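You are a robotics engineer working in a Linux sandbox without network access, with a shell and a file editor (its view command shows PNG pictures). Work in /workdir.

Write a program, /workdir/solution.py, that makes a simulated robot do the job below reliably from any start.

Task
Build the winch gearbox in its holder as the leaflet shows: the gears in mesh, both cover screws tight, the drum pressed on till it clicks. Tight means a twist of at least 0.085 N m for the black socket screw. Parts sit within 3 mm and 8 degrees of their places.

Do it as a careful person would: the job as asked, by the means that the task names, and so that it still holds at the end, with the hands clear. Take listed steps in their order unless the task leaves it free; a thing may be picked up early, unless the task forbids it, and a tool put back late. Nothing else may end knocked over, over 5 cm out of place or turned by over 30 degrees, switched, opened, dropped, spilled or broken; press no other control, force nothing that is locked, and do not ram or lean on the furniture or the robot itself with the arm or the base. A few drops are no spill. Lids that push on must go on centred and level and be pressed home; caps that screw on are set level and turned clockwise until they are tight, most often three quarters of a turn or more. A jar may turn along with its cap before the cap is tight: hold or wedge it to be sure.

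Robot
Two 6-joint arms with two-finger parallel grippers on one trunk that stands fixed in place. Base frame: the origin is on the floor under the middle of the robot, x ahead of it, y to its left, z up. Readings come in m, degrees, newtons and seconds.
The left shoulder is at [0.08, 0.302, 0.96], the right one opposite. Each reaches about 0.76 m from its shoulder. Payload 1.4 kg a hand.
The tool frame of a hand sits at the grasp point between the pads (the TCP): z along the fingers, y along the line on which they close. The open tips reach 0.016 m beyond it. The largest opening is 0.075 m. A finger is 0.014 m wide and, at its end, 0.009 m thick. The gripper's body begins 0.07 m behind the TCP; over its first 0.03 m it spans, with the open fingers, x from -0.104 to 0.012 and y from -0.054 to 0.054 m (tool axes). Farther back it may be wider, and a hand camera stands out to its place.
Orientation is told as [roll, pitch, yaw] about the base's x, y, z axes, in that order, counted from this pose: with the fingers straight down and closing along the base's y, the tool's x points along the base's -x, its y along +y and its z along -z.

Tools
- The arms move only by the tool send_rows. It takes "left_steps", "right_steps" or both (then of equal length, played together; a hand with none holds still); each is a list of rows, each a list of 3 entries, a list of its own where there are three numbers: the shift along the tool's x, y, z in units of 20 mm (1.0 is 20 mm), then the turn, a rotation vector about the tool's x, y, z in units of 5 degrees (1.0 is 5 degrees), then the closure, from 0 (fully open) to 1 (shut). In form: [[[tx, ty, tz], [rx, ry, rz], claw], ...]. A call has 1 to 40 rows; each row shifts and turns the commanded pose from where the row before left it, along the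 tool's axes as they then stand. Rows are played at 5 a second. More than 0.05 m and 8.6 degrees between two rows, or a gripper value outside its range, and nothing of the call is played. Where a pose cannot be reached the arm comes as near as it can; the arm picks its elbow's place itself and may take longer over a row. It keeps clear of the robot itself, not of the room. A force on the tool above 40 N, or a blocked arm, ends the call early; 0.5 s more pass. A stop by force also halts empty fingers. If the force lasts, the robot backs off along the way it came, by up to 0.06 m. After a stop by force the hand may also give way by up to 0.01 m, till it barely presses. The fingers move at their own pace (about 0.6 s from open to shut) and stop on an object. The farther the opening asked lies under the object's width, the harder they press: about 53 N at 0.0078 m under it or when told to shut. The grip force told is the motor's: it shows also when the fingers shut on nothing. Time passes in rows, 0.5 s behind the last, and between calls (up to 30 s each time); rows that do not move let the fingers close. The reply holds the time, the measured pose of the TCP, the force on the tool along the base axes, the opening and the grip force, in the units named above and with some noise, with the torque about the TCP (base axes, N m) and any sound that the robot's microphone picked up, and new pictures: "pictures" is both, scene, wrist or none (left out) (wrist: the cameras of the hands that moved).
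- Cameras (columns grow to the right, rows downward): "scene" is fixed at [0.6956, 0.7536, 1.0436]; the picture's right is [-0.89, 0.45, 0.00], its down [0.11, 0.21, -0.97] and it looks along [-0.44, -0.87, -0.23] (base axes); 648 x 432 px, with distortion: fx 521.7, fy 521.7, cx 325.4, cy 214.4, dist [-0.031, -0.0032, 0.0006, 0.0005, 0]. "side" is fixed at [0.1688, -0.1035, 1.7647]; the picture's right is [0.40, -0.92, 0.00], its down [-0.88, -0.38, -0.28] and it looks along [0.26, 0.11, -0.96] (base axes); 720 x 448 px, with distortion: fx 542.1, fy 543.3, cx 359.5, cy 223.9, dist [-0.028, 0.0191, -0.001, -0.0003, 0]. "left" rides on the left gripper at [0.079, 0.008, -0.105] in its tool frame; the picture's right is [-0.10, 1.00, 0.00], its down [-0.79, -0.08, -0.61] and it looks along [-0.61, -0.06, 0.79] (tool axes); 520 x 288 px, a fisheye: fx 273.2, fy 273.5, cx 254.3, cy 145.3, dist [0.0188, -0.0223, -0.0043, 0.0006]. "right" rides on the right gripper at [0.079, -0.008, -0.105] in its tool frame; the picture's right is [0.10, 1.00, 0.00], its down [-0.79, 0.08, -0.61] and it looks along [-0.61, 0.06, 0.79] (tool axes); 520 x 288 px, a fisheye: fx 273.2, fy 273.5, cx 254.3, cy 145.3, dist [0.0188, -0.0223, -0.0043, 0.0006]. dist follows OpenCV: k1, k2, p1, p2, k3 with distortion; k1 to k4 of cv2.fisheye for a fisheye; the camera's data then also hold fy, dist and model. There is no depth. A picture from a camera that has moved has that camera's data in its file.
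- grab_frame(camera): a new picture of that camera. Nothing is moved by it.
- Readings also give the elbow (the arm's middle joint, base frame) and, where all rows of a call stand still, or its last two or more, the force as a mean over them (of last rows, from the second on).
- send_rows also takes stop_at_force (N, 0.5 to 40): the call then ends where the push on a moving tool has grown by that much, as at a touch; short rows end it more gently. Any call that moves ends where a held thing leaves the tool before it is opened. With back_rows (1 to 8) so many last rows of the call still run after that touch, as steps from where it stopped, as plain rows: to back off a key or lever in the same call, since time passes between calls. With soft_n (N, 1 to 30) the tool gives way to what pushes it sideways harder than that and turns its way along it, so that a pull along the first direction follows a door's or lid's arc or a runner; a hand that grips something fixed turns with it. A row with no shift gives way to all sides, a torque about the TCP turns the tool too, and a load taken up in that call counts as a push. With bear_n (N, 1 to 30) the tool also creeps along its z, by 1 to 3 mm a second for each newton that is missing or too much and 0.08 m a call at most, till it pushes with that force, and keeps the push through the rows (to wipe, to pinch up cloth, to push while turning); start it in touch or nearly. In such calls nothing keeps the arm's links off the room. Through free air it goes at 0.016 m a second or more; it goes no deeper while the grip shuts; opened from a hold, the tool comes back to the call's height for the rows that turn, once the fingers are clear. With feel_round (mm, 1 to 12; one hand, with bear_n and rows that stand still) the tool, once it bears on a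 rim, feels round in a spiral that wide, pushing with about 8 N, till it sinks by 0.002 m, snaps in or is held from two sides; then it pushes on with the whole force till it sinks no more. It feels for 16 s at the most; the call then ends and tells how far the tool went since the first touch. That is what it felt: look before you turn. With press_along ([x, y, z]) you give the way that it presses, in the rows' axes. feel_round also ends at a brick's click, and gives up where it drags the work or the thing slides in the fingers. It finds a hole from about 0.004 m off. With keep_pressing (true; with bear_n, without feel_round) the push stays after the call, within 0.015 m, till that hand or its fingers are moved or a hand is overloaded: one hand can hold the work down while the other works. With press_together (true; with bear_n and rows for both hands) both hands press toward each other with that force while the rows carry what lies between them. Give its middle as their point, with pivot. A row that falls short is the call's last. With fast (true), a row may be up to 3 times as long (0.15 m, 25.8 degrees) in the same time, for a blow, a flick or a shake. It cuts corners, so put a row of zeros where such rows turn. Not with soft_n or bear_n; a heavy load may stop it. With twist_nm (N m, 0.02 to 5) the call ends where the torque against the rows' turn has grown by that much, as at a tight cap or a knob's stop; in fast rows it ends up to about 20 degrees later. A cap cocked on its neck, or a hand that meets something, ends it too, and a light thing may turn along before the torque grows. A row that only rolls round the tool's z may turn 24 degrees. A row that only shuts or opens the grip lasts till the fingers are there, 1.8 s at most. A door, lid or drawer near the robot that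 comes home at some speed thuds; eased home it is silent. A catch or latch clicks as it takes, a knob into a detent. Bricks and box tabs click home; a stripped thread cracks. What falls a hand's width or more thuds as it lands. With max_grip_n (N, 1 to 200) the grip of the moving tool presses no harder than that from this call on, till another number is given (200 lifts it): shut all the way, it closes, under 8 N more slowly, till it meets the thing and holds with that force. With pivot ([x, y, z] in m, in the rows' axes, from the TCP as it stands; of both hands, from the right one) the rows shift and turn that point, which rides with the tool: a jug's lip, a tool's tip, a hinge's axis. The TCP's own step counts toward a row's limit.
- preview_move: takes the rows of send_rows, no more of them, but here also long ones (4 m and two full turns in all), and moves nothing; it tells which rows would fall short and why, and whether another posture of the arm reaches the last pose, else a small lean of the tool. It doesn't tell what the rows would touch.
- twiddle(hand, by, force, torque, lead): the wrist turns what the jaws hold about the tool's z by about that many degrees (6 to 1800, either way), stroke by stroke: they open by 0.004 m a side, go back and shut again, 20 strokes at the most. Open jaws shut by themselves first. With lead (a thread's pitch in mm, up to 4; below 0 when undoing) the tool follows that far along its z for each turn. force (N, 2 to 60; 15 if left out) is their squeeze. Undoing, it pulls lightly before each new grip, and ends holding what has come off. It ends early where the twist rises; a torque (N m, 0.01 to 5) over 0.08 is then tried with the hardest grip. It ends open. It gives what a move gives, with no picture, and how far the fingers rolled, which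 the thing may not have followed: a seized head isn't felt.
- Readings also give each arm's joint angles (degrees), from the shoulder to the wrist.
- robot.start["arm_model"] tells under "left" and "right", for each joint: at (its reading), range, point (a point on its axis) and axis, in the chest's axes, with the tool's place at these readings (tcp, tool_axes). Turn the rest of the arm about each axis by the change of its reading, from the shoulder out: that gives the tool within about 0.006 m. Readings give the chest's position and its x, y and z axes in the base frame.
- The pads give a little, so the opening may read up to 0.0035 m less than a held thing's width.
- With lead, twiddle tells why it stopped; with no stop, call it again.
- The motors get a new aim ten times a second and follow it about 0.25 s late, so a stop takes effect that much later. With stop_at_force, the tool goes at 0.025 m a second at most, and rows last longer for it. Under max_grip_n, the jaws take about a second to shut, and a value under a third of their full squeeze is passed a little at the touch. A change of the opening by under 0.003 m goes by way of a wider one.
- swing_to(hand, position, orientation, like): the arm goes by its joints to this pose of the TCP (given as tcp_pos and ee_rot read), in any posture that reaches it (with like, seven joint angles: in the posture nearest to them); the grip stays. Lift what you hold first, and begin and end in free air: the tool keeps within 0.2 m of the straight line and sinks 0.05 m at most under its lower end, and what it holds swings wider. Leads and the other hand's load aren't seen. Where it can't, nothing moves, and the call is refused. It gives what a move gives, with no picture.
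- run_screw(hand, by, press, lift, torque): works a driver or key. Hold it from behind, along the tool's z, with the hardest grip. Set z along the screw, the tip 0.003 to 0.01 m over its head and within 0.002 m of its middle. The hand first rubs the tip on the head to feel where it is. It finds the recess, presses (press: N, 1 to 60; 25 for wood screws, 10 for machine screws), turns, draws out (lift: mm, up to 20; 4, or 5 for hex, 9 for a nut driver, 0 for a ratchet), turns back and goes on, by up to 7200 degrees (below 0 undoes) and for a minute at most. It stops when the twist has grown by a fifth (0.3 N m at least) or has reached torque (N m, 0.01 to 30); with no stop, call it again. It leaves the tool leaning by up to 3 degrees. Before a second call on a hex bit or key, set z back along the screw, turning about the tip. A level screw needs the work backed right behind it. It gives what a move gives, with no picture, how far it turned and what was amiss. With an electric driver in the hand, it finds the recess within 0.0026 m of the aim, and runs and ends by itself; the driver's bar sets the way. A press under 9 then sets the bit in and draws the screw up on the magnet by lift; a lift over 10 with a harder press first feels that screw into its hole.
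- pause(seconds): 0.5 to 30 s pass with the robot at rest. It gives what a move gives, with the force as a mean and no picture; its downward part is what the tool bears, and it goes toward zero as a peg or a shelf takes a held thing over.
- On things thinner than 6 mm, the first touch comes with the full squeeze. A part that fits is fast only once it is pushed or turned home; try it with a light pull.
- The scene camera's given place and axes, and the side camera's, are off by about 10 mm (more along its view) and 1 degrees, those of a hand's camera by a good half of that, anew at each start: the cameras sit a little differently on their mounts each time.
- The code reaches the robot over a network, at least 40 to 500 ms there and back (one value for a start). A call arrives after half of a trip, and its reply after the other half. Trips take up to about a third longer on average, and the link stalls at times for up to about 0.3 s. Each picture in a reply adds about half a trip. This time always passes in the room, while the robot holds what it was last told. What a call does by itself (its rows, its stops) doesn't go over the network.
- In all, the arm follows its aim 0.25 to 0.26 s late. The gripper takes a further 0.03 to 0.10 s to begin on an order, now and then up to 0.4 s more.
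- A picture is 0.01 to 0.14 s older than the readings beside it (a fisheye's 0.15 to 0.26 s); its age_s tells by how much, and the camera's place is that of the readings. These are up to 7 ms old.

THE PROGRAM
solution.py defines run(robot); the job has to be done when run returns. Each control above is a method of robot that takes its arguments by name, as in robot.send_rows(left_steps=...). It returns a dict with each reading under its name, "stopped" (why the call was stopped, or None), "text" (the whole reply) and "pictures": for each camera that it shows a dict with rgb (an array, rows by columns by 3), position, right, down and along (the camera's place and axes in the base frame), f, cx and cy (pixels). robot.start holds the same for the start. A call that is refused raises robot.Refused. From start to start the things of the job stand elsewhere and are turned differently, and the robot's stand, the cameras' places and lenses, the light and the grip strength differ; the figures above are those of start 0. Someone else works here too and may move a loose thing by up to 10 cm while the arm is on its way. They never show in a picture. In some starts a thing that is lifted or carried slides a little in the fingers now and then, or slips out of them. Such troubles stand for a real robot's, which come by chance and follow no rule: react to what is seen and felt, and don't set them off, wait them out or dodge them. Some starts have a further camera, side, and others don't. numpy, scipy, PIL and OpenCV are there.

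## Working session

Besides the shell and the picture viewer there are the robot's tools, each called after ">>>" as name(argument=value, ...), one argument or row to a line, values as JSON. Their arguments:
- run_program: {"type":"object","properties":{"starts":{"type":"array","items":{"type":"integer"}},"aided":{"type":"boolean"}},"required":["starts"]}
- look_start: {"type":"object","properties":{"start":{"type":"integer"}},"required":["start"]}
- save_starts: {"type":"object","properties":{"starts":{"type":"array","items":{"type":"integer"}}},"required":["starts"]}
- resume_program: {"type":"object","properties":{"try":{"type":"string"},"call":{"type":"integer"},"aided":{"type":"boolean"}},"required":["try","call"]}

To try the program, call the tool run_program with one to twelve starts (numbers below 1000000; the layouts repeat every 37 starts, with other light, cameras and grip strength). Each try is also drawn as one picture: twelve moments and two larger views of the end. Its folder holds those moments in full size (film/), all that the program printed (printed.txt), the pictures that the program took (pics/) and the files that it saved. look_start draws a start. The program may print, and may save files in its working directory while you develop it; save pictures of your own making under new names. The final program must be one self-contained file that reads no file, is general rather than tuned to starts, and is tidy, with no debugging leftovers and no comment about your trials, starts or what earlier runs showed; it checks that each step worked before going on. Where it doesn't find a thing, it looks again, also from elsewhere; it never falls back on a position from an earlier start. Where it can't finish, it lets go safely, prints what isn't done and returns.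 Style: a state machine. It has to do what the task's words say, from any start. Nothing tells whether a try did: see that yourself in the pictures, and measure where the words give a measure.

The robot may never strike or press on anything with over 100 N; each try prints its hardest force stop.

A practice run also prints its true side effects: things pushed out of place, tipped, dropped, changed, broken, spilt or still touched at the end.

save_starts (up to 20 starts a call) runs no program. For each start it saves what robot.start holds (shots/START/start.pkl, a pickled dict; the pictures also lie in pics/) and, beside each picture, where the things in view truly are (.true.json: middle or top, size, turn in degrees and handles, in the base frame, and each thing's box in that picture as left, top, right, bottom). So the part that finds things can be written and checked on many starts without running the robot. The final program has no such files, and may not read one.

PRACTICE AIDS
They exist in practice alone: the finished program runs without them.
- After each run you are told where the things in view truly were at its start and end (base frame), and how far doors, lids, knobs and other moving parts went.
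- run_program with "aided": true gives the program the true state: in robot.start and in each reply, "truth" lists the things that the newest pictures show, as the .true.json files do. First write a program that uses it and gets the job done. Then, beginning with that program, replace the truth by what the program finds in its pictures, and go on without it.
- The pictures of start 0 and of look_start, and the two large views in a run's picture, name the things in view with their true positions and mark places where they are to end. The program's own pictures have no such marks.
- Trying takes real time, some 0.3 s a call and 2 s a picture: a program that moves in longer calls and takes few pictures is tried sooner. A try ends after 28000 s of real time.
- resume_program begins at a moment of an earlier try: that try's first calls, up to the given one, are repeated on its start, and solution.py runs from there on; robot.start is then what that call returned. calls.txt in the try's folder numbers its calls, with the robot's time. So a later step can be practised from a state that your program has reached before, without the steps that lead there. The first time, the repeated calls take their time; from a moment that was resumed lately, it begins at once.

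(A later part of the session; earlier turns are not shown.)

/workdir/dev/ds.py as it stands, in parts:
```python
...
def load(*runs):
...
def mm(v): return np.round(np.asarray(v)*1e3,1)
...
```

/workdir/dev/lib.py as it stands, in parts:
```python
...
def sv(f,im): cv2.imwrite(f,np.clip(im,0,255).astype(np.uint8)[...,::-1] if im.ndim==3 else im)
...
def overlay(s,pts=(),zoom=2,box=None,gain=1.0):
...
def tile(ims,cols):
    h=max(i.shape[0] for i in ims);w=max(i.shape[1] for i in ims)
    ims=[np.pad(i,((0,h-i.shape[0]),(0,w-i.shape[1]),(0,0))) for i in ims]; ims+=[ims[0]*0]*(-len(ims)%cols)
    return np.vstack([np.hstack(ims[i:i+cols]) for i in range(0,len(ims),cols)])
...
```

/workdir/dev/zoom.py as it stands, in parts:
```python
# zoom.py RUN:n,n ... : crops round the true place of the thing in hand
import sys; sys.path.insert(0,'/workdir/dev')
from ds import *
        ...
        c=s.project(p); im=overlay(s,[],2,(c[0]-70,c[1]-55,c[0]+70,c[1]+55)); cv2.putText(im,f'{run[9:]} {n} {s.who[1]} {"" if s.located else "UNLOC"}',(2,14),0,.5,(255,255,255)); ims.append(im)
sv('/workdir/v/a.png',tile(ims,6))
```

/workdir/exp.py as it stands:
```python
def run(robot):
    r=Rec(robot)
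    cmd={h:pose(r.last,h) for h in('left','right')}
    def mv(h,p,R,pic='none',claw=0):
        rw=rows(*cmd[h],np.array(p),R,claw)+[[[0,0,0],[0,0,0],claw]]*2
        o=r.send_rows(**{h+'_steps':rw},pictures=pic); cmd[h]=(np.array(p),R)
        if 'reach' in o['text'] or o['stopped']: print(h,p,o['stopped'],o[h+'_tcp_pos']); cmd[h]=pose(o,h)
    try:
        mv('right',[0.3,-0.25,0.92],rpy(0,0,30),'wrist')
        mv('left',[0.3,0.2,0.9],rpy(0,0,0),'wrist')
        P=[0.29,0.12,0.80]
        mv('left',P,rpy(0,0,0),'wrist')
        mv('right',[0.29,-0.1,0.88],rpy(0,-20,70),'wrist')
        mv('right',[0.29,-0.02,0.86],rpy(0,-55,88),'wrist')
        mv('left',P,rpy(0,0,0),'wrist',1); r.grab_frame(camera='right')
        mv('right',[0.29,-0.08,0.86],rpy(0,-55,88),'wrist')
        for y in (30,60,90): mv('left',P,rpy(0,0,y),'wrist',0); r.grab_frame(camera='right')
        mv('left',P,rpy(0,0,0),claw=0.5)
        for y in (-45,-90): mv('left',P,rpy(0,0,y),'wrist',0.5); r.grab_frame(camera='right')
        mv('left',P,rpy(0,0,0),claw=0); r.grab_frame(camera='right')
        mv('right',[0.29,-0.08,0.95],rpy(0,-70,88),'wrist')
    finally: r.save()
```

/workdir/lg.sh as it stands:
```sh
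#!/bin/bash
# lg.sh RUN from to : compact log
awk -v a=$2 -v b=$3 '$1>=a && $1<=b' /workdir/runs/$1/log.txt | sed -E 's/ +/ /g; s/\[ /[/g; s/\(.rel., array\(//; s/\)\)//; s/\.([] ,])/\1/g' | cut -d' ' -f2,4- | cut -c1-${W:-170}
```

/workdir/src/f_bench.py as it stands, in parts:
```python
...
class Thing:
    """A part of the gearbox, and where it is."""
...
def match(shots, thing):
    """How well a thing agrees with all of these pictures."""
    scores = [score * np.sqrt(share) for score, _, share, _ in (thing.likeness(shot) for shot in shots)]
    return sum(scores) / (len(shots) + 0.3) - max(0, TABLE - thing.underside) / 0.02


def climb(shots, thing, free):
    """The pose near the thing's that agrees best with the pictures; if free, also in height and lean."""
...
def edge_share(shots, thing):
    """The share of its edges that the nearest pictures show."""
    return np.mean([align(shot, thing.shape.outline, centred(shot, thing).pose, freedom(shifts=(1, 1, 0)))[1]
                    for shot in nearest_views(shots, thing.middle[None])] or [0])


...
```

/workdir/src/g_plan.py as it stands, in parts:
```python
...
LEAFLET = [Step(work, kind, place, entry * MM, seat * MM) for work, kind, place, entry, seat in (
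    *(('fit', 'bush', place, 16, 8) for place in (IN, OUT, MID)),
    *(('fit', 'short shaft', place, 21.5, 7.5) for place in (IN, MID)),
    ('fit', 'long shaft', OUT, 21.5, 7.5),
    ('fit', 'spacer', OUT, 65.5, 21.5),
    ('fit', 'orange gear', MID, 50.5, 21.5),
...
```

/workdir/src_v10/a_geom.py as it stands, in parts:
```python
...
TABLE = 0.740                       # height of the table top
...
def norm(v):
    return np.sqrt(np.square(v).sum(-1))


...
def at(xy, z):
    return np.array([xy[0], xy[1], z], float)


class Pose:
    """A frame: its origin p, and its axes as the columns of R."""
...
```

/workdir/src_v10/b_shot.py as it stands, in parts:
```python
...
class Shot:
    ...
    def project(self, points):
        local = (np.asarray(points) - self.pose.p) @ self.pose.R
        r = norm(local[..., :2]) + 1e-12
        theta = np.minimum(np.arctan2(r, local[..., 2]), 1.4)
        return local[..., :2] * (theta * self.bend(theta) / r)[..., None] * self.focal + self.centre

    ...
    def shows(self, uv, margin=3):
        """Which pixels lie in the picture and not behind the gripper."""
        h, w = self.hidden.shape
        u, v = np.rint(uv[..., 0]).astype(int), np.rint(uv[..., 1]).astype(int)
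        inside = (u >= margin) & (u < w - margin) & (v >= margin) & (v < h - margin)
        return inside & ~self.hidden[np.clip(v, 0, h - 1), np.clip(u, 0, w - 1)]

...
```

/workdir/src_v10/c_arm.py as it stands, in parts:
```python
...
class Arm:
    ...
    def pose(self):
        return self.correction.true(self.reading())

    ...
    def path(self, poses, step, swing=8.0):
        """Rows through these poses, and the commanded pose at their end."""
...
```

```bash
cd /workdir && W=210 ./lg.sh 043_start172 150 240 | grep -E "plan|found|TROUBLE|see_thing|close_on|likeness" | cut -c1-200; grep -E "   case" runs/043_start172/log.txt | cut -c1-600; for s in 149 154 160 168 172 176 183 178; do echo "-- $s"; grep -E "run_down move|tighten (move|twist|set_op)" runs/043_start$s/log.txt | sed -E 's/.*(run_down|tighten) +([a-z_]+) [0-9]+ \[ *[-0-9.]+ +[-0-9.]+ +([0-9.]+) *\].* w ([0-9.]+).*/\1 \3 \4/' | awk '$3<15{printf "%s%.1f ", substr($1,1,1), $2-806.8}'; echo; grep -E "reach_screw \[" runs/043_start$s/log.txt | grep -oE "share [0-9.]+" | tr '\n' ' ' | sed 's/share //g'; echo; done
```

```text
153 see_thing [569.2 167.4 745.5] d [-0 0 -0.1 -0.6 -1.1 0 ] share 0.41 ([0.569, 0.275, 0.744], 0, -60.0)
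153 likeness 0.69
153 see_thing [568.9 169.8 745.5] d [-0 0 0.2 -0.3 2.4 -0 ] share 0.48 ([0.569, 0.275, 0.744], 0, -60.0)
153 likeness 0.60
153 found spacer [567.4 165.6 745.5] 70 90 ([0.569, 0.275, 0.744], 0, -60.0) choose
153 plan spacer [568.9 169.8 745.5] left (0, 30, 0, False) 25.00 goal [529 251 744.9] -90 ASIDE 0.82 BLIND tilt -21
160 close_on set_opening 2 [567.7 164.3 757.9] F [-7 3 1] w 8.60 
161 look close_on [0.2 0.7 0 ] 
170 see_thing [528.5 252.9 745.5] d [-0 0 -0.1 -0.2 -0.5 0 ] share 0.37 ([0.569, 0.275, 0.744], 0, -60.0)
170 likeness 0.57
170 see_thing [528.6 250.6 745.5] d [-0 0 0.7 0.1 -2.3 0 ] share 0.18 ([0.569, 0.275, 0.744], 0, -60.0)
170 likeness 0.48
170 found spacer [526.1 249.1 745.5] 58 90 ([0.569, 0.275, 0.744], 0, -60.0) choose
170 plan spacer [528.5 252.9 745.5] left (0, 40, 0, False) 25.00 goal [545 227 745] -90 ASIDE 2.82 BLIND tilt -21
177 close_on set_opening 2 [525.7 247.2 759.2] F [-2 1 2] w 2.90 
177 !! TROUBLE the fingers stand 3 mm apart on the spacer
184 found spacer [524.9 245.8 745.5] 25 90 ([0.569, 0.275, 0.744], 0, -60.0) examine
188 see_thing [527.8 246.6 745.5] d [-0 0 0.3 -1.2 -1.1 0 ] share 0.25 ([0.569, 0.275, 0.744], 0, -60.0)
188 likeness 0.50
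188 see_thing [527.6 246.5 745.5] d [0 -0 0.1 -0.2 -0.1 -0 ] share 0.25 ([0.569, 0.275, 0.744], 0, -60.0)
188 likeness 0.58
188 found spacer [523.5 244.6 745.5] 25 90 ([0.569, 0.275, 0.744], 0, -60.0) choose
188 plan spacer [527.6 246.5 745.5] left (0, 30, 0, False) 25.00 goal [545 227 744.9] -90 ASIDE 2.74 BLIND tilt -21
195 close_on set_opening 2 [523.3 243.9 757.3] F [-3 1 2] w 8.00 
196 look close_on [0.1 0.9 -0 ] 
204 see_thing [543.5 240.7 740 ] d [0 0 0 0.2 0.4 -0 ] share 0.36 ([0.569, 0.275, 0.744], 0, -60.0)
204 likeness 0.66
204 see_thing [541.4 239.9 740 ] d [0 0 0 -2.2 -0.8 -0 ] share 0.30 ([0.569, 0.275, 0.744], 0, -60.0)
204 likeness 0.45
204 found spacer [543.5 240.7 744.5] -90 0 ([0.569, 0.275, 0.744], 0, -60.0) choose
204 plan spacer [543.5 240.7 740 ] left (132, 8, 0, False) 25.00 goal [320.5 17.9 762.2] 24 step 8.60 tilt 8
207 see_thing [540 239.9 740 ] d [0 0 0 -3.5 -0.8 -0 ] share 0.36 ([0.569, 0.275, 0.744], 0, -60.0)
207 likeness 0.39
209 see_thing [542.2 240.9 740 ] d [0 0 0 -1.3 0.3 -0 ] share 0.32 ([0.569, 0.275, 0.744], 0, -60.0)
209 likeness 0.49
211 close_on set_opening 2 [542.8 241.4 757.4] F [2 -0 1] w 14.70 
211 !! TROUBLE the fingers stand 15 mm apart on the spacer
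218 found spacer [542.5 240.8 745.5] 120 90 ([0.569, 0.275, 0.744], 0, -60.0) examine
222 see_thing [540.4 245.7 745.5] d [-0 -0 -0.3 1.6 0.4 -0 ] share 0.24 ([0.569, 0.275, 0.744], 0, -60.0)
222 likeness 0.64
222 see_thing [540.6 244.5 745.5] d [0 0 1 0.2 -1.2 -0 ] share 0.30 ([0.569, 0.275, 0.744], 0, -60.0)
222 likeness 0.59
222 found spacer [543.6 241.2 745.5] 132 90 ([0.569, 0.275, 0.744], 0, -60.0) choose
222 plan spacer [540.6 244.5 745.5] left (135, -10, 0, False) 43.60 goal [545 227 747.2] -15 ASIDE 0.30 BLIND tilt 45
229 close_on set_opening 2 [542.4 242.1 757.1] F [0 -1 1] w 8.60 
230 look close_on [0.1 0.3 -0.1] 
237 see_thing [567.4 283.5 740 ] d [0 0 0 -1.3 0.4 -0 ] share 0.65 ([0.577, 0.293, 0.744], 0, -59.0)
237 likeness 0.78
237 see_thing [567.8 283.9 740 ] d [0 0 0 0.4 0.3 0 ] share 0.41 ([0.577, 0.293, 0.744], 0, -59.0)
237 likeness 0.70
237 found spacer [567.8 283.9 744.5] 0 0 ([0.577, 0.293, 0.744], 0, -59.0) choose
237 plan spacer [567.8 283.9 740 ] left (60, 15, 0, False) 25.00 goal [320.5 17.9 762.2] -84 step 8.10 tilt 15
240 see_thing [567 283.3 740 ] d [0 0 0 -0.8 -0.6 -0 ] share 0.44 ([0.577, 0.293, 0.744], 0, -59.0)
240 likeness 0.78
  35   84.6    case [320.3  40.2 740. ] 0.06 block [458.8 156.4 740. ] cover [456 -68 750] long shaft [459 173 748] short shaft [458 241 748] short shaft [458 207 748] blue gear [ 332 -202  740] drum [ 242 -148  740] orange gear [227 157 740] pinion [ 293 -122  740] bush [343 187 740] bush [254 262 740] bush [394 329 740] screw [565  15 740] screw~ [569 265 743] spacer~ [572 170 745]
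-- 149
r0.9 r0.4 r1.1 r1.0 r-0.6 r-1.1 r-0.6 r-0.8 r-0.9 r-0.7 r-0.9 r0.3 r-1.0 r-1.3 r-0.9 r-1.7 r-1.4 r-0.3 t-1.8 t-1.6 t-0.6 t-0.2 r1.0 r0.6 r1.2 r0.1 r-0.1 r0.2 r0.4 r0.5 r0.0 t0.9 t0.7 t-0.5 t-0.5 
0.48 0.57 0.62 0.72 0.44 0.59 
-- 154
r1.9 r0.7 r0.4 r1.1 r1.2 r2.0 r2.5 r3.4 r2.8 r2.8 r2.9 r2.6 r2.2 r2.9 r2.4 r2.1 r2.2 r3.8 r-1.6 t-2.1 t-1.8 t-1.3 t-0.4 t-1.7 t-1.6 r1.3 r0.3 r1.0 r0.8 r1.1 r0.7 r0.8 r0.9 t1.5 t1.8 t-0.4 t-0.4 
0.82 0.79 0.88 0.79 0.79 0.83 0.71 0.73 
-- 160
r0.3 r-0.7 r-0.6 r0.5 r0.2 r0.8 r-0.6 r1.4 r1.2 r0.5 r0.3 r0.6 r0.6 r0.6 r0.1 r0.8 t0.5 t1.0 t0.4 t0.5 r2.1 r2.0 r1.0 r-1.5 r-1.3 r0.7 r-1.6 r0.4 r0.5 t0.4 t0.7 t-0.1 t0.3 
0.53 0.83 0.75 0.71 0.67 0.60 
-- 168
r1.4 r0.6 r2.3 r1.2 r1.7 r2.4 r1.8 r1.4 r2.0 r2.3 r2.1 r1.8 r2.0 r1.4 r0.8 r0.5 r0.3 r0.2 t0.8 t1.4 t-0.7 t-0.3 r1.7 r1.4 r3.4 r1.7 r2.7 r-0.6 r0.2 r-0.5 t-1.4 t0.7 t-1.5 t1.2 
0.63 0.73 0.77 0.60 0.65 0.72 0.86 0.67 
-- 172
r0.7 r0.8 r1.3 r1.7 r0.7 r2.5 r2.5 r2.2 r1.7 r2.0 r2.2 r2.1 r1.9 r1.6 r3.1 r0.2 t-1.2 t-1.2 t-0.5 t-0.2 r0.9 r-1.9 r-1.0 r-0.5 r-1.3 r-1.8 r-1.5 r-1.3 t-1.8 t-0.2 t-1.5 t0.1 
0.57 0.52 0.42 0.47 0.56 0.57 0.59 0.52 
-- 176
r1.8 r2.5 r2.7 r1.3 r1.7 r1.7 r2.9 r2.2 r2.0 r2.4 r2.1 r2.8 r2.2 r1.5 r1.4 r1.3 r1.7 r1.4 r0.7 r0.0 t0.1 t0.3 t0.6 t0.3 t-0.5 t-0.8 r0.8 r0.8 r1.0 r1.7 r2.1 r2.5 r2.5 r-1.6 t-1.9 t-1.5 t-1.2 t0.9 
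0.59 0.67 0.48 0.54 0.37 0.53 0.55 0.69 
-- 183
r0.7 r-0.3 r-0.6 r1.3 r0.8 r0.9 r1.1 r0.7 r1.2 r-0.3 r-0.2 r-0.9 r-0.4 r-0.6 r-0.4 r-0.3 r-0.1 r-0.1 t-0.7 t-0.8 t-0.3 t-0.2 r-0.1 r1.5 r1.9 r1.6 r2.4 r2.4 r2.3 r3.7 r-1.3 t-1.4 t-1.4 t-0.9 t-0.9 
0.76 0.75 0.86 0.59 0.79 0.83 0.62 0.81 
-- 178
r1.0 r1.3 r1.2 r1.2 r1.0 r0.6 r0.3 r1.3 r-0.2 r1.0 r-0.4 r0.2 r1.1 r0.9 r-0.2 r0.2 r0.7 r0.2 t0.1 t0.5 t-0.4 t-0.4 r0.7 r0.1 r-0.5 r-1.8 r-1.4 r-1.8 r-2.5 r-1.5 r-2.2 t-0.2 t-0.4 t-0.4 t-0.8 
0.75 0.80 0.59 0.82 0.79 0.78 
```

```bash
cd /workdir && cat > /tmp/s179.py <<'E'
import sys,time; sys.path.insert(0,'/workdir/dev')
from ds import *
import lib
S=load('043_start179'); ims=[]
WANT=[s.kind for s in LEAFLET if s.work=='fit']
for lo,hi in ((0,35),(157,185)):
    V=[s for s in S if lo<=s.n<=hi][-14:]
    for P in ((.455,.279),(.615,.011),(.432,.041)):
        near=[v for v in V if v.shows(v.project(at(P,.746)))]; near.sort(key=lambda v:norm(v.pose.p-at(P,.746)))
        for k in ('spacer','screw'):
            g=climb(near[:3],Thing(k,Pose(at(P,TABLE))),False)
            print(P,k,len(near),[round(norm(v.pose.p-at(P,.746)),2) for v in near[:3]],mm(g.pose.p),'match',round(match(near,g),2),round(match(near[:3],g),2),'edge',round(edge_share(V,g),2))
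        for v in (near[:3]+[near[0]]*3)[:3]:
            c=v.project(at(P,.746)); ims.append(overlay(v,[],4,(c[0]-22,c[1]-22,c[0]+22,c[1]+22)))
sv('/workdir/v/a.png',tile(ims,9))
E
python3 /tmp/s179.py
```

```text
(0.455, 0.279) spacer 0 [] [455. 279. 740.] match 0.0 0.0 edge 0.0
(0.455, 0.279) screw 0 [] [455. 279. 740.] match 0.0 0.0 edge 0.0Traceback (most recent call last):
  File "/tmp/s179.py", line 13, in <module>
    for v in (near[:3]+[near[0]]*3)[:3]:
                        ~~~~^^^
IndexError: list index out of range
```

View /workdir/v/a.png

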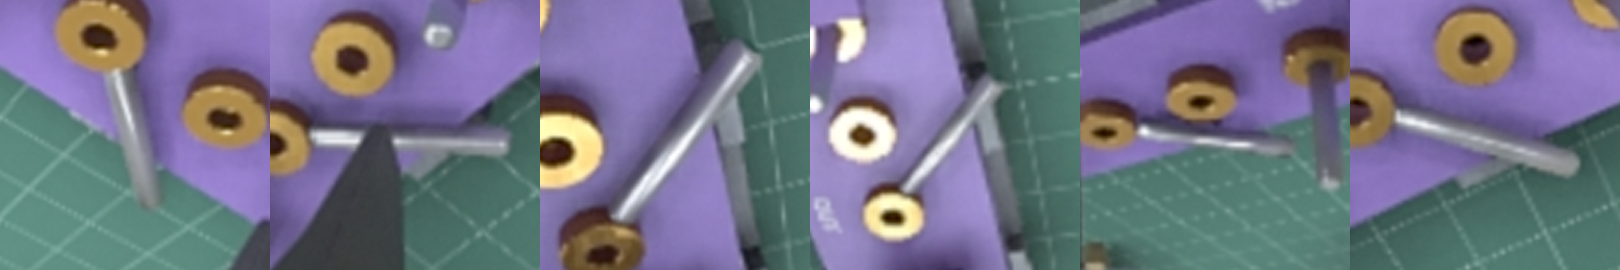

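```bash
cd /workdir && ls && wc -l src/*.py && cat mk.sh && ls dev ex | head -100
```

```text
__pycache__
base.py
cal1.pkl
cal2.pkl
cal3.pkl
dev
ex
exp.py
fing.pkl
fing.py
fr.py
g1.pkl
g1.py
g2.py
grid0.py
grid1.py
k1.py
kin0.py
last.sh
lay.py
lay2.py
lg.sh
mk.sh
mont.py
pics
runs
shots
solution.py
src
src_v0
src_v1
src_v10
src_v2
src_v3
src_v4
src_v5
src_v6
src_v7
src_v8
src_v9
start0
t1.py
t2.py
t3.py
t4.py
t5.py
t6.py
v
vis0.py
   118 src/a_geom.py
   286 src/b_shot.py
   290 src/c_arm.py
   226 src/d_shapes.py
    92 src/e_relief.py
   491 src/f_bench.py
   457 src/g_plan.py
   667 src/h_job.py
  2627 total
#!/bin/bash
# mk.sh exp.py : dev build
cd /workdir; cat src/*.py dev/harness.py $1 > solution.py; python3 -m py_compile solution.py && echo built
dev:
bench_at.py
det.py
ds.py
ed.py
harness.py
heldset.py
hunts.py
inhand.py
jobdev.py
lib.py
meas.py
mock.py
pecks.py
prev.py
replay.py
seen.py
shadow.py
shots.py
survey.py
t_cmd.py
t_cmd2.py
t_det.py
t_fall.py
t_find.py
t_held.py
t_lab.py
t_loc.py
t_plan.py
t_slide.py
t_tr.py
tc.py
tp.py
tr.py
truthbench.py
wig.py
zoom.py

ex:
common.py
common2.py
common3.py
common4.py
e1.py
e10.py
e11.py
e12.py
e13.py
e14.py
e15.py
e16.py
e17.py
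e18.py
e19.py
e2.py
e20.py
e21.py
e22.py
e23.py
e24.py
e25.py
e26.py
e3.py
e4.py
e5.py
e6.py
e7.py
e8.py
e9.py
none.py
```

```bash
cd /workdir && sed -n 1,520p src/h_job.py
```

```text
# --------------------------------------------------------------------------
# The job
# --------------------------------------------------------------------------

# Views as (x, y, z, yaw, tilt) for the left hand, mirrored for the right. The first are for
# finding the case; in the survey, x and y count from the case.
OVERVIEWS = ((0.25, 0.02, 0.92, -15, -10), (0.33, 0.06, 0.88, -15, -10), (0.36, 0.0, 0.92, -40, 0),
             (0.28, 0.12, 0.92, -10, -10))
SURVEY = ((-0.11, 0.06, 0.88, -10, -15), (0.01, 0.06, 0.87, -15, -10), (0.13, 0.11, 0.88, -15, 15),
          (0.14, 0.25, 0.88, 25, 5), (0.09, 0.32, 0.87, -60, -15), (0.0, 0.20, 0.87, 30, -15),
          (-0.10, 0.25, 0.88, 0, -15))
PARK = (0.24, 0.43, 0.95, 0, 0)

# For the parts that can catch on a neighbour a little over their seat: the degrees over which
# to vary their turn, and the way along the case that leads away from that neighbour.
CATCHES = {'orange gear': (12, 1), 'pinion': (36, 1), 'blue gear': (12, -1), 'cover': (2, 0)}
WIDE = ('orange gear', 'blue gear', 'drum')     # these hide the case when they are close over it
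SEATED = 2.5 * MM                           # how far over its seat a part may seem to stop
PECK = 3.5 * MM                             # how far past a level the hand aims to try whether a part passes
SCREW_HOME = 38 * MM                        # the height of a tight screw's foot
RUN_DOWN = 1300                             # degrees from a screw's first thread to its seat
STARTED = 300                               # degrees after which its thread holds it
TIGHT = 0.13                                # N m, with room for the errors of the reading
MOST_PRESS = 26                             # N on the drum
MOST_TOUCHES = 24                           # in one search for a hole
MOST_TROUBLES = 8                           # in one step
MOST_PLANS = 20                             # in one step


def view_of(arm, view, origin=(0.0, 0.0)):
    x, y, z, yaw, tilt = view
    side = SIDE[arm.hand]
    return within_reach(arm, Pose([max(origin[0] + x, 0.22), origin[1] + side * y, z], attitude(side * yaw, tilt)), EASY)


class Job:
    """The state machine: each state is a method that returns the next state."""

    def __init__(self, robot):
        self.robot = robot
        self.arms = [Arm(robot, hand) for hand in HANDS]
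        self.arm = self.arms[1]
        self.bench = Bench()
        self.todo = list(LEAFLET)
        self.plan = None
        self.thing = None           # the part that is being worked on
        self.held = None            # the pose of the part in the hand, in the tool frame
        self.target = None          # the pose in which that part is about to enter
        self.under = None           # the seat that was under it when it slipped out
        self.stroke = None          # the headings from and to which the hand turns a screw
        self.lightly = True         # whether the joints' friction lets the hand feel a light touch
        self.troubles = self.plans = 0

    def run(self):
        state = self.orient
        while state:
            try:
                state = state()
            except (Trouble, self.robot.Refused) as trouble:
                print(f'{state.__name__}: {trouble}')
                self.troubles += 1
                state = None if state == self.finish else self.recover if self.troubles < MOST_TROUBLES else self.finish
        for step in self.todo:
            print(f'not done: {step.work} the {step.kind}')

    # ---- moving ----

    def use(self, arm):
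        """Makes this the working arm, with the other one out of its way."""
        if arm is not self.arm:
            self.go_toward(view_of(self.arm, PARK))
            self.arm = arm

    def way_to(self, goal, margin=EASY):
        """Poses that take the hand up, over everything, and down to a goal."""
        arm, start = self.arm, self.arm.pose
        skin = gripper_skin(round(max(arm.width, OPENING * (1 - arm.claw)), 2))
        if self.held:
            skin = np.r_[skin, self.held @ self.thing.shape.skin()]
        over = way_over(arm, start, arm.beside(goal).shifted(UP * 0.015), self.bench.relief(), skin, margin)
        rise, fall = way_up(arm, start, over[0].p[2]), way_up(arm, goal, over[-1].p[2])
        return rise[1:] + over + [arm.beside(pose) for pose in fall[:1:-1]] + fall[1::-1]

    def go_toward(self, goal):
        """Whether the hand gets to a goal. Where friction or a joint's end leaves it short, it sets out again."""
        arm = self.arm
        for margin in (EASY, 1.5 * EASY, 2.5 * EASY):
            stopped = arm.move(*self.way_to(goal, margin), step=0.04, learn=0.4)
            if stopped:
                raise Trouble(stopped)
            if norm(arm.pose.p - goal.p) < 0.015 and angle_between(arm.pose.R, goal.R) < 5:
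                return True
        return False

    def travel(self, goal):
        if not self.go_toward(goal):
            raise Trouble('the hand did not get to its place')

    def descend(self, pose):
        """Takes the open fingers down to a pose under them."""
        over = pose.shifted(UP * np.clip(self.arm.pose.p[2] - pose.p[2] - 2 * MM, 3 * MM, 0.02))
        if self.arm.move(over, pose, step=4 * MM, learn=0.7, stop_at_force=18):
            raise Trouble(f'the hand met something on the way down to the {self.thing.kind}')

    def rise(self, height):
        self.arm.shift(UP * height, step=4 * MM)

    @property
    def part(self):
        """The pose of the part in the hand."""
        return self.arm.pose @ self.held

    @property
    def height(self):
        """How high over the table the foot of the part in the hand is."""
        return self.part.p[2] - TABLE

    @property
    def width(self):
        """How wide the thing is where it is gripped."""
        return (self.plan or GRIPS['screw']).width

    def holding(self, pose, height):
        """The tool's pose with the held part on the upright line of a pose, at this height."""
        return Pose(at(pose.p, TABLE + height), pose.R) @ self.held.inv()

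    def hop(self, height):
        """Lifts the held part straight to this height, and brings it onto the target's line there."""
        self.arm.move(self.holding(self.part, height), self.holding(self.target, height), step=3 * MM)

    def hover(self, level):
        """Brings the held part onto the target's line from its side, a little over a level."""
        top = self.holding(self.target, level + 9 * MM)
        self.arm.move(self.holding(self.part, max(self.height, level + 9 * MM)), self.arm.beside(top),
                      self.arm.beside(top).shifted(-UP * MM), top.shifted(-UP * 2 * MM), top.shifted(-UP * 5 * MM),
                      step=3 * MM, learn=0.4)

    def sink(self, level, rim=None, past=6 * MM):
        """Lowers the held part, aiming a little past a level; whether it was stopped there, on the rim or elsewhere.

        The joints' friction can feel like a touch, so a stop at another height is tried more firmly.
        """
        for count in range(5):
            before = self.height
            stopped = self.arm.touch(before - level + past, 8 if self.lightly and not count else 12)
            self.check_grip()
            stuck = count and self.height > before - MM
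            if count and not stuck:
                self.lightly = False
            if stuck or not stopped or self.height < level + SEATED or (rim and abs(self.height - rim) < 2 * MM):
                break
        return stopped

    def passes(self, level, unloaded=np.inf):
        """Whether the held part gets under a level. If it stops there, it bears too lightly to tip a shaft.

        That it bears shows in the force, which is unloaded without, or in the hand's sliding aside.
        """
        start = self.part.p

        def bears():
            return self.arm.force[2] > unloaded + 3 or norm((self.part.p - start)[:2]) > 2.5 * MM

        def under():
            return self.height < level - PECK / 2

        if not (under() or self.sink(level, past=PECK) or under() or bears()):
            self.arm.touch(PECK / 2, 8)
        return under() and not bears()

    def feel_over(self, point, over, under, opening):
        """How high over a point the fingertips meet something, feeling from so far over it to so far under it."""
        arm, over = self.arm, over + 4 * MM
        home = tips_at(point, attitude(arm.pose.yaw, np.clip(arm.pose.tilt, -7, 10)))
        self.rise(max(home.p[2] + over - arm.pose.p[2], MM))
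        arm.set_opening(opening)
        self.travel(home.shifted(UP * (over + 6 * MM)))
        arm.look()
        self.descend(home.shifted(UP * over))
        for force in (7, 12):
            arm.touch(arm.pose.p[2] - home.p[2] + under + 3.5 * MM, force)
            height = arm.pose.p[2] - home.p[2]
            self.rise(6 * MM)
            if height < SEATED:
                break
        return height

    def close_on(self):
        """Grips the thing, and works out how it sits in the hand."""
        arm, before = self.arm, self.arm.reading()
        arm.set_opening(0, max_grip_n=200)
        self.check_grip()
        arm.look()
        self.held = between_pads(self.thing, arm.correction.true(before.toward(arm.reading(), 0.6)))

    def check_grip(self):
        if abs(self.arm.width + 1.5 * MM - self.width) > 2.8 * MM:
            raise Trouble(f'the fingers stand {self.arm.width / MM:.0f} mm apart on the {self.thing.kind}')

    def let_go(self):
        self.arm.set_opening(self.width + LET_GO)
        self.held = None

    # ---- seeing ----

    def measure(self, shot, outline, pose, covariance, search=2.0):
        return align(shot, outline, pose, covariance, search)

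    def see_thing(self, shot, doubt):
        """Measures the thing where it's thought to be, give or take doubt millimetres."""
        thing = self.thing
        if thing.in_block:
            measured = self.see_block(shot)
            pose, share, _ = shaft_fit(shot, thing.pose, 1 if measured else doubt)
            pose, there = thing.pose if measured else pose, share > 0.4
        else:
            spread = freedom((0, 0, 2 * (thing.kind == 'cover' or not thing.upright)), (doubt, doubt, 0))
            pose, share = self.measure(shot, thing.shape.outline, thing.pose, spread)
            if share < 0.6 and thing.kind != 'cover':
                other = align(shot, thing.shape.outline, centred(shot, thing).pose, spread, 2)
                pose, share = other if other[1] > share + 0.05 else (pose, share)
            colour = Thing(thing.kind, pose).likeness(shot)[0]
            there = share > 0.65 or share + colour > (1 if thing.kind == 'cover' else 0.75)
        if there:
            thing.pose = pose
        elif not thing.examined:
            raise Trouble(f'the {thing.kind} is not where it was')

    def see_block(self, shot):
        """Measures the block, whose holes tell best where the shafts' feet are; whether it could."""
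        bench, pivot = self.bench, Pose(self.thing.pose.p)
        starts = [pivot @ Pose([0, 0, 0], spin(yaw)) @ pivot.inv() @ bench.block for yaw in (-6, -3, 0, 3, 6)]
        pose, share = max((align(shot, block_outline, start, freedom((0, 0, 1.5), (2, 2, 0)), 2) for start in starts),
                          key=lambda fit: fit[1])
        if share > 0.45:
            for shaft in bench.loose:
                if shaft.in_block:
                    shaft.pose = Pose(pose @ (bench.block.inv() @ shaft.pose.p))
            bench.block = pose
        return share > 0.45

    def see_case(self, shot):
        pose, share = self.measure(shot, case_outline, self.bench.case, freedom((0, 0, 0.5), (0.7, 0.7, 0)), 2)
        if share > 0.4:
            self.bench.case = pose

    def is_screw(self, shot):
        """Whether what was taken for the spacer from afar is a screw."""
        thing = self.thing
        screws = [screw.on_level(thing.underside) for screw in bearings('screw', thing.middle, LEANS['screw'][:2])]
        shares = [align(shot, guess.shape.outline, centred(shot, guess).pose, freedom(shifts=(1.5, 1.5, 0)), 2)[1]
                  for guess in [thing] + screws]
        return max(shares[1:]) > shares[0] + 0.12

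    def views_from(self, poses):
        """Pictures from these poses, with the fingers open."""
        self.arm.claw, shots = 0.0, []
        for pose in poses:
            self.go_toward(pose)
            shots.append(self.arm.look())
        return [shot for shot in shots if shot.located] or shots

    def calibrate(self, pictures):
        """Finds the camera's place on the hand and the arm's errors; gives the located pictures."""
        arm = self.arm
        arm.mount = camera_on_tool(pictures, arm.nominal, arm.width)
        arm.correction = Correction(arm.hand)
        shots = [arm.look(picture) for picture in pictures]
        if self.bench.case:
            arm.correction.shift_base(max(SQUARES, key=lambda shift: agreement(
                shots, [self.bench.case.shifted(-shift) @ solid for solid in CASE_SOLIDS], PURPLE)))
        return [arm.look(picture) for picture in pictures]

    # ---- states: finding things ----

    def orient(self):
        """Looks for the case from above."""
        self.use(self.arms[0])
        pictures = [self.arm.snap()]
        for view in OVERVIEWS:
            self.go_toward(view_of(self.arm, view))
            pictures.append(self.arm.snap())
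            if len(pictures) > 2:
                self.bench.case = find_case(self.calibrate(pictures[::-1]))
                if self.bench.case:
                    return self.survey
        raise Trouble('the case is not in view')

    def survey(self):
        """Looks over the whole table with both hands."""
        shots = []
        for arm in sorted(self.arms, key=lambda arm: arm is not self.arm):
            self.use(arm)
            arm.claw = 0.0
            pictures = []
            for view in SURVEY:
                self.go_toward(view_of(arm, view, self.bench.case.p))
                pictures.append(arm.snap())
            shots += [arm.look(picture) for picture in pictures] if self.bench.block else self.calibrate(pictures)
        if not self.bench.fitted:
            self.bench.case = find_case(shots) or self.bench.case
        self.bench.read(shots, [step.kind for step in self.todo if step.work == 'fit'])
        return self.choose

    def search(self):
        """Looks around the place where the thing was last. If that was over its seat, it may have dropped in."""
        bench, thing, shots = self.bench, self.thing, []
        seat, self.under = self.under, None
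        poses = plan_search(self.arm, bench, bench.relief([thing]), thing.pose.p)
        for _ in range(2):
            shots += self.views_from(itertools.islice(poses, 3))
            if found := bench.find_again(shots, thing, seat):
                break
        if seat and (thing.upright and norm((thing.pose.p - seat.p)[:2]) < 3 * MM if found else thing.kind not in ON_SHAFT):
            bench.loose.remove(thing)
            bench.fitted.append(thing)
            return self.feel
        return self.examine if found else self.survey

    def examine(self):
        """Looks closely at the thing from two sides, to know how it lies and to take it unseen."""
        thing, self.plan = self.thing, None
        arm, poses = plan_views(self.arms, self.bench, thing)
        self.use(arm)
        shots = self.views_from(poses)
        thing.examined = self.bench.find_again(shots, thing)
        for shot in shots:
            self.see_thing(shot, 1.5)
        thing.examined = True
        return self.choose

    def choose(self):
        """Plans the next step of the leaflet, or what has to be done before it."""
        if not self.todo or self.plans >= MOST_PLANS:
            return self.finish
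        step, self.plan, self.thing, self.stroke = self.todo[0], None, None, None
        self.plans += 1
        if step.work != 'fit':
            return self.reach_screw
        if not self.bench.of_kind(step.kind):
            raise Trouble(f'the {step.kind} was not found')
        for self.thing in self.bench.of_kind(step.kind):
            if not self.thing.upright and not self.thing.examined:
                return self.examine
        self.plan = plan_step(self.arms, self.bench, step)
        self.thing = self.plan and self.plan.thing
        if not self.plan:
            raise Trouble(f'no way was found to take the {step.kind}')
        return self.examine if self.plan.blind and not self.thing.examined else self.approach

    # ---- states: handling a part ----

    def approach(self):
        """Goes over the thing, and makes sure that it is there."""
        plan, thing = self.plan, self.thing
        self.use(plan.arm)
        self.arm.claw = 1 - plan.opening / OPENING
        grasp, before = plan.grasp(), thing.pose.p
        clear = self.bench.relief().lift(grasp @ gripper_skin(plan.opening)) + 0.01
        over = within_reach(self.arm, grasp.shifted(UP * clear))
        if not self.arm.can_pass(self.way_to(over) + [grasp]):
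            self.arm.barred.append(grasp)
            return self.choose
        self.travel(over)
        shot = self.arm.look()
        if plan.blind:
            return self.grip
        if thing.kind == 'spacer' and self.is_screw(shot):
            self.bench.swap_names(thing, 'screw')
            return self.examine
        self.see_thing(shot, 2.5)
        return self.choose if norm(thing.pose.p - before) > 6 * MM else self.grip

    def grip(self):
        plan, thing = self.plan, self.thing
        self.descend(plan.grasp().shifted(UP * 7 * MM))
        shot = self.arm.look()
        if not plan.blind:
            self.see_thing(shot, 1)
        self.descend(plan.grasp())
        self.close_on()
        self.bench.loose.remove(thing)
        self.arm.clicked = False
        return self.carry

    def carry(self):
        """Brings the part over its place."""
        step, self.target = self.plan.step, self.plan.goal
        self.lightly = True
        clear = 0.015 if step is None else step.entry - step.seat + (0.028 if step.kind in WIDE else 0.015)
        self.travel(within_reach(self.arm, self.target.shifted(UP * clear) @ self.held.inv()))
        self.check_grip()
        if step is None:
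            return self.set_down
        self.see_case(self.arm.look())
        self.target = Pose(self.bench.case @ at((0, step.place), 0),
                           self.bench.case.R if step.kind == 'cover' else self.target.R)
        return self.thread

    def set_down(self):
        """Leaves the part on the mat."""
        thing, level = self.thing, self.plan.goal.p[2] - TABLE
        self.sink(level)
        if self.height > level + 8 * MM:
            raise Trouble(f'the {thing.kind} did not get down to the mat')
        left = Thing(thing.kind, self.part)
        thing.pose, thing.examined = left.rested().pose, False
        self.let_go()
        self.bench.loose.append(thing)
        return self.choose if left.upright and not self.troubles else self.examine

    def thread(self):
        """Finds the hole or the shaft with light touches, each beside those that missed."""
        step = self.plan.step
        lean = self.bench.leans.get(OUT if step.kind == 'cover' else step.place, np.zeros(3))
        middle, proud = self.target.shifted(lean), 0.0
        hunt = Hunt(self.arm.pose.yaw, (1 + 0.3 * self.troubles) * MM)
        for _ in range(MOST_TOUCHES):
            self.target = middle.shifted(hunt.best())
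            self.hover(step.entry + max(proud, 0))
            self.arm.look()
            poised, unloaded = self.part, self.arm.force[2]
            if not hunt.promising(poised.p - middle.p):
                continue
            if step.kind in ON_SHAFT:
                entered = self.passes(step.entry, unloaded) and self.passes(step.entry - 4.5 * MM, unloaded)
            else:
                self.sink(step.seat, step.entry)
                entered = self.height < (step.entry - 7.5 * MM if step.kind in SHAFTS else step.seat + SEATED)
            touched = self.part
            if entered or step.kind == 'bush' and self.twist_in():
                self.target = self.target.shifted(-lean)
                if norm(lean) > 1.2 * MM:
                    self.arm.shift(-lean - UP * MM)
                return self.press if step.kind == 'drum' else self.seat
            hunt.missed(poised.toward(touched, 0.35 if step.kind in ON_SHAFT else 0.8).p - middle.p)
            before, proud = proud, touched.p[2] - TABLE - step.entry
            if min(before, proud) > SEATED:     # the part has slid in the fingers
                self.held = self.arm.pose.inv() @ self.part.shifted(-UP * min(before, proud))
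                proud = 0.0
        raise Trouble(f'the {step.kind} does not go in')

    def twist_in(self):
        """Presses a bush on the rim of its bore, turning it to and fro; whether it has entered."""
        inside = self.plan.step.entry - 3.4 * MM
        if self.height > inside:
            self.arm.wiggle(self.part.p, [7, 14, 7, 0, -7, -14, -7, 0], 4.5 * MM)
        return self.height < inside

    def seat(self):
        """Lowers the part to its seat. One that catches, as a gear on its mate's teeth, is lifted and turned a little."""
        step, first = self.plan.step, self.target
        pitch, away = CATCHES.get(step.kind, (0, 0))
        found = at(first.p - self.bench.case @ at((0, step.place), 0), 0)
        for misses in range(9 if pitch else 1 if step.kind == 'bush' else 4):
            if misses:
                self.target = Pose(first.p + self.bench.case.R[:, 1] * away * 0.7 * MM - found * (misses % 3) / 2,
                                   spin(wrap(misses * 0.382, 1) * pitch) @ first.R)
                self.hop(self.height + 5 * MM)
            if self.height > step.seat + (SEATED if pitch else SEATED / 2) and (not pitch or self.passes(step.seat + 8 * MM)):
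                self.sink(step.seat)
            if self.height < step.seat + SEATED:
                break
        return self.release

    def press(self):
        """Presses the drum on till it clicks."""
        arm = self.arm
        self.sink(self.plan.step.seat)
        for _ in range(10):
            if arm.clicked or arm.force[2] > MOST_PRESS:
                break
            arm.shift(-UP * 2 * MM, step=MM, settle=2)
        return self.release

    def release(self):
        step, thing = self.plan.step, self.thing
        seated = self.height < step.seat + SEATED
        thing.pose = self.bench.seat_of(step)
        self.bench.leans.pop(OUT if step.kind == 'cover' else step.place, None)
        self.let_go()
        self.bench.fitted.append(thing)
        return self.inspect if seated else self.feel

    def feel(self):
        """Presses with the fingertips on a part that may not be home, and so feels how high it stands."""
        step, thing = self.plan.step, self.thing
        thing.pose = self.bench.seat_of(step)
        slack = (7.5 if step.kind == 'screw' else 3.5) * MM
        proud = self.feel_over(thing.pose @ at((0, 0), thing.shape.height), step.entry - step.seat, slack,
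                               min(GRIPS[step.kind].width - MM, 18 * MM) if step.kind in ON_SHAFT else 0)
        if proud < -slack:
            self.bench.fitted.remove(thing)
            raise Trouble(f'the {thing.kind} is not at its place')
        if proud < SEATED:
            return self.fasten
        thing.pose = thing.pose.shifted(UP * proud)
        return self.take_again

    def take_again(self):
        """Grips a part that stands too high, to seat it once more. A cocked bush has to stand on the mat first."""
        plan, thing, arm = self.plan, self.thing, self.arm
        self.troubles += 1
        if self.troubles >= MOST_TROUBLES:
            raise Trouble(f'the {thing.kind} does not go down to its seat')
        plan.width = GRIPS[thing.kind].width
        arm.set_opening(plan.width + LET_GO)
        self.descend(grasp_of(thing, arm.pose.yaw - thing.pose.yaw, arm.pose.tilt))
        self.close_on()
        self.bench.fitted.remove(thing)
        self.target = thing.pose
        return {'drum': self.press, 'bush': self.put_aside}.get(thing.kind, self.seat)

    def inspect(self):
        """Sees whether the part, and the shaft in it, have stayed where they belong. In doubt, the fingers have to feel it."""
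        thing, place = self.thing, self.plan.step.place
        self.rise(0.03)
        shot = self.arm.look()
```

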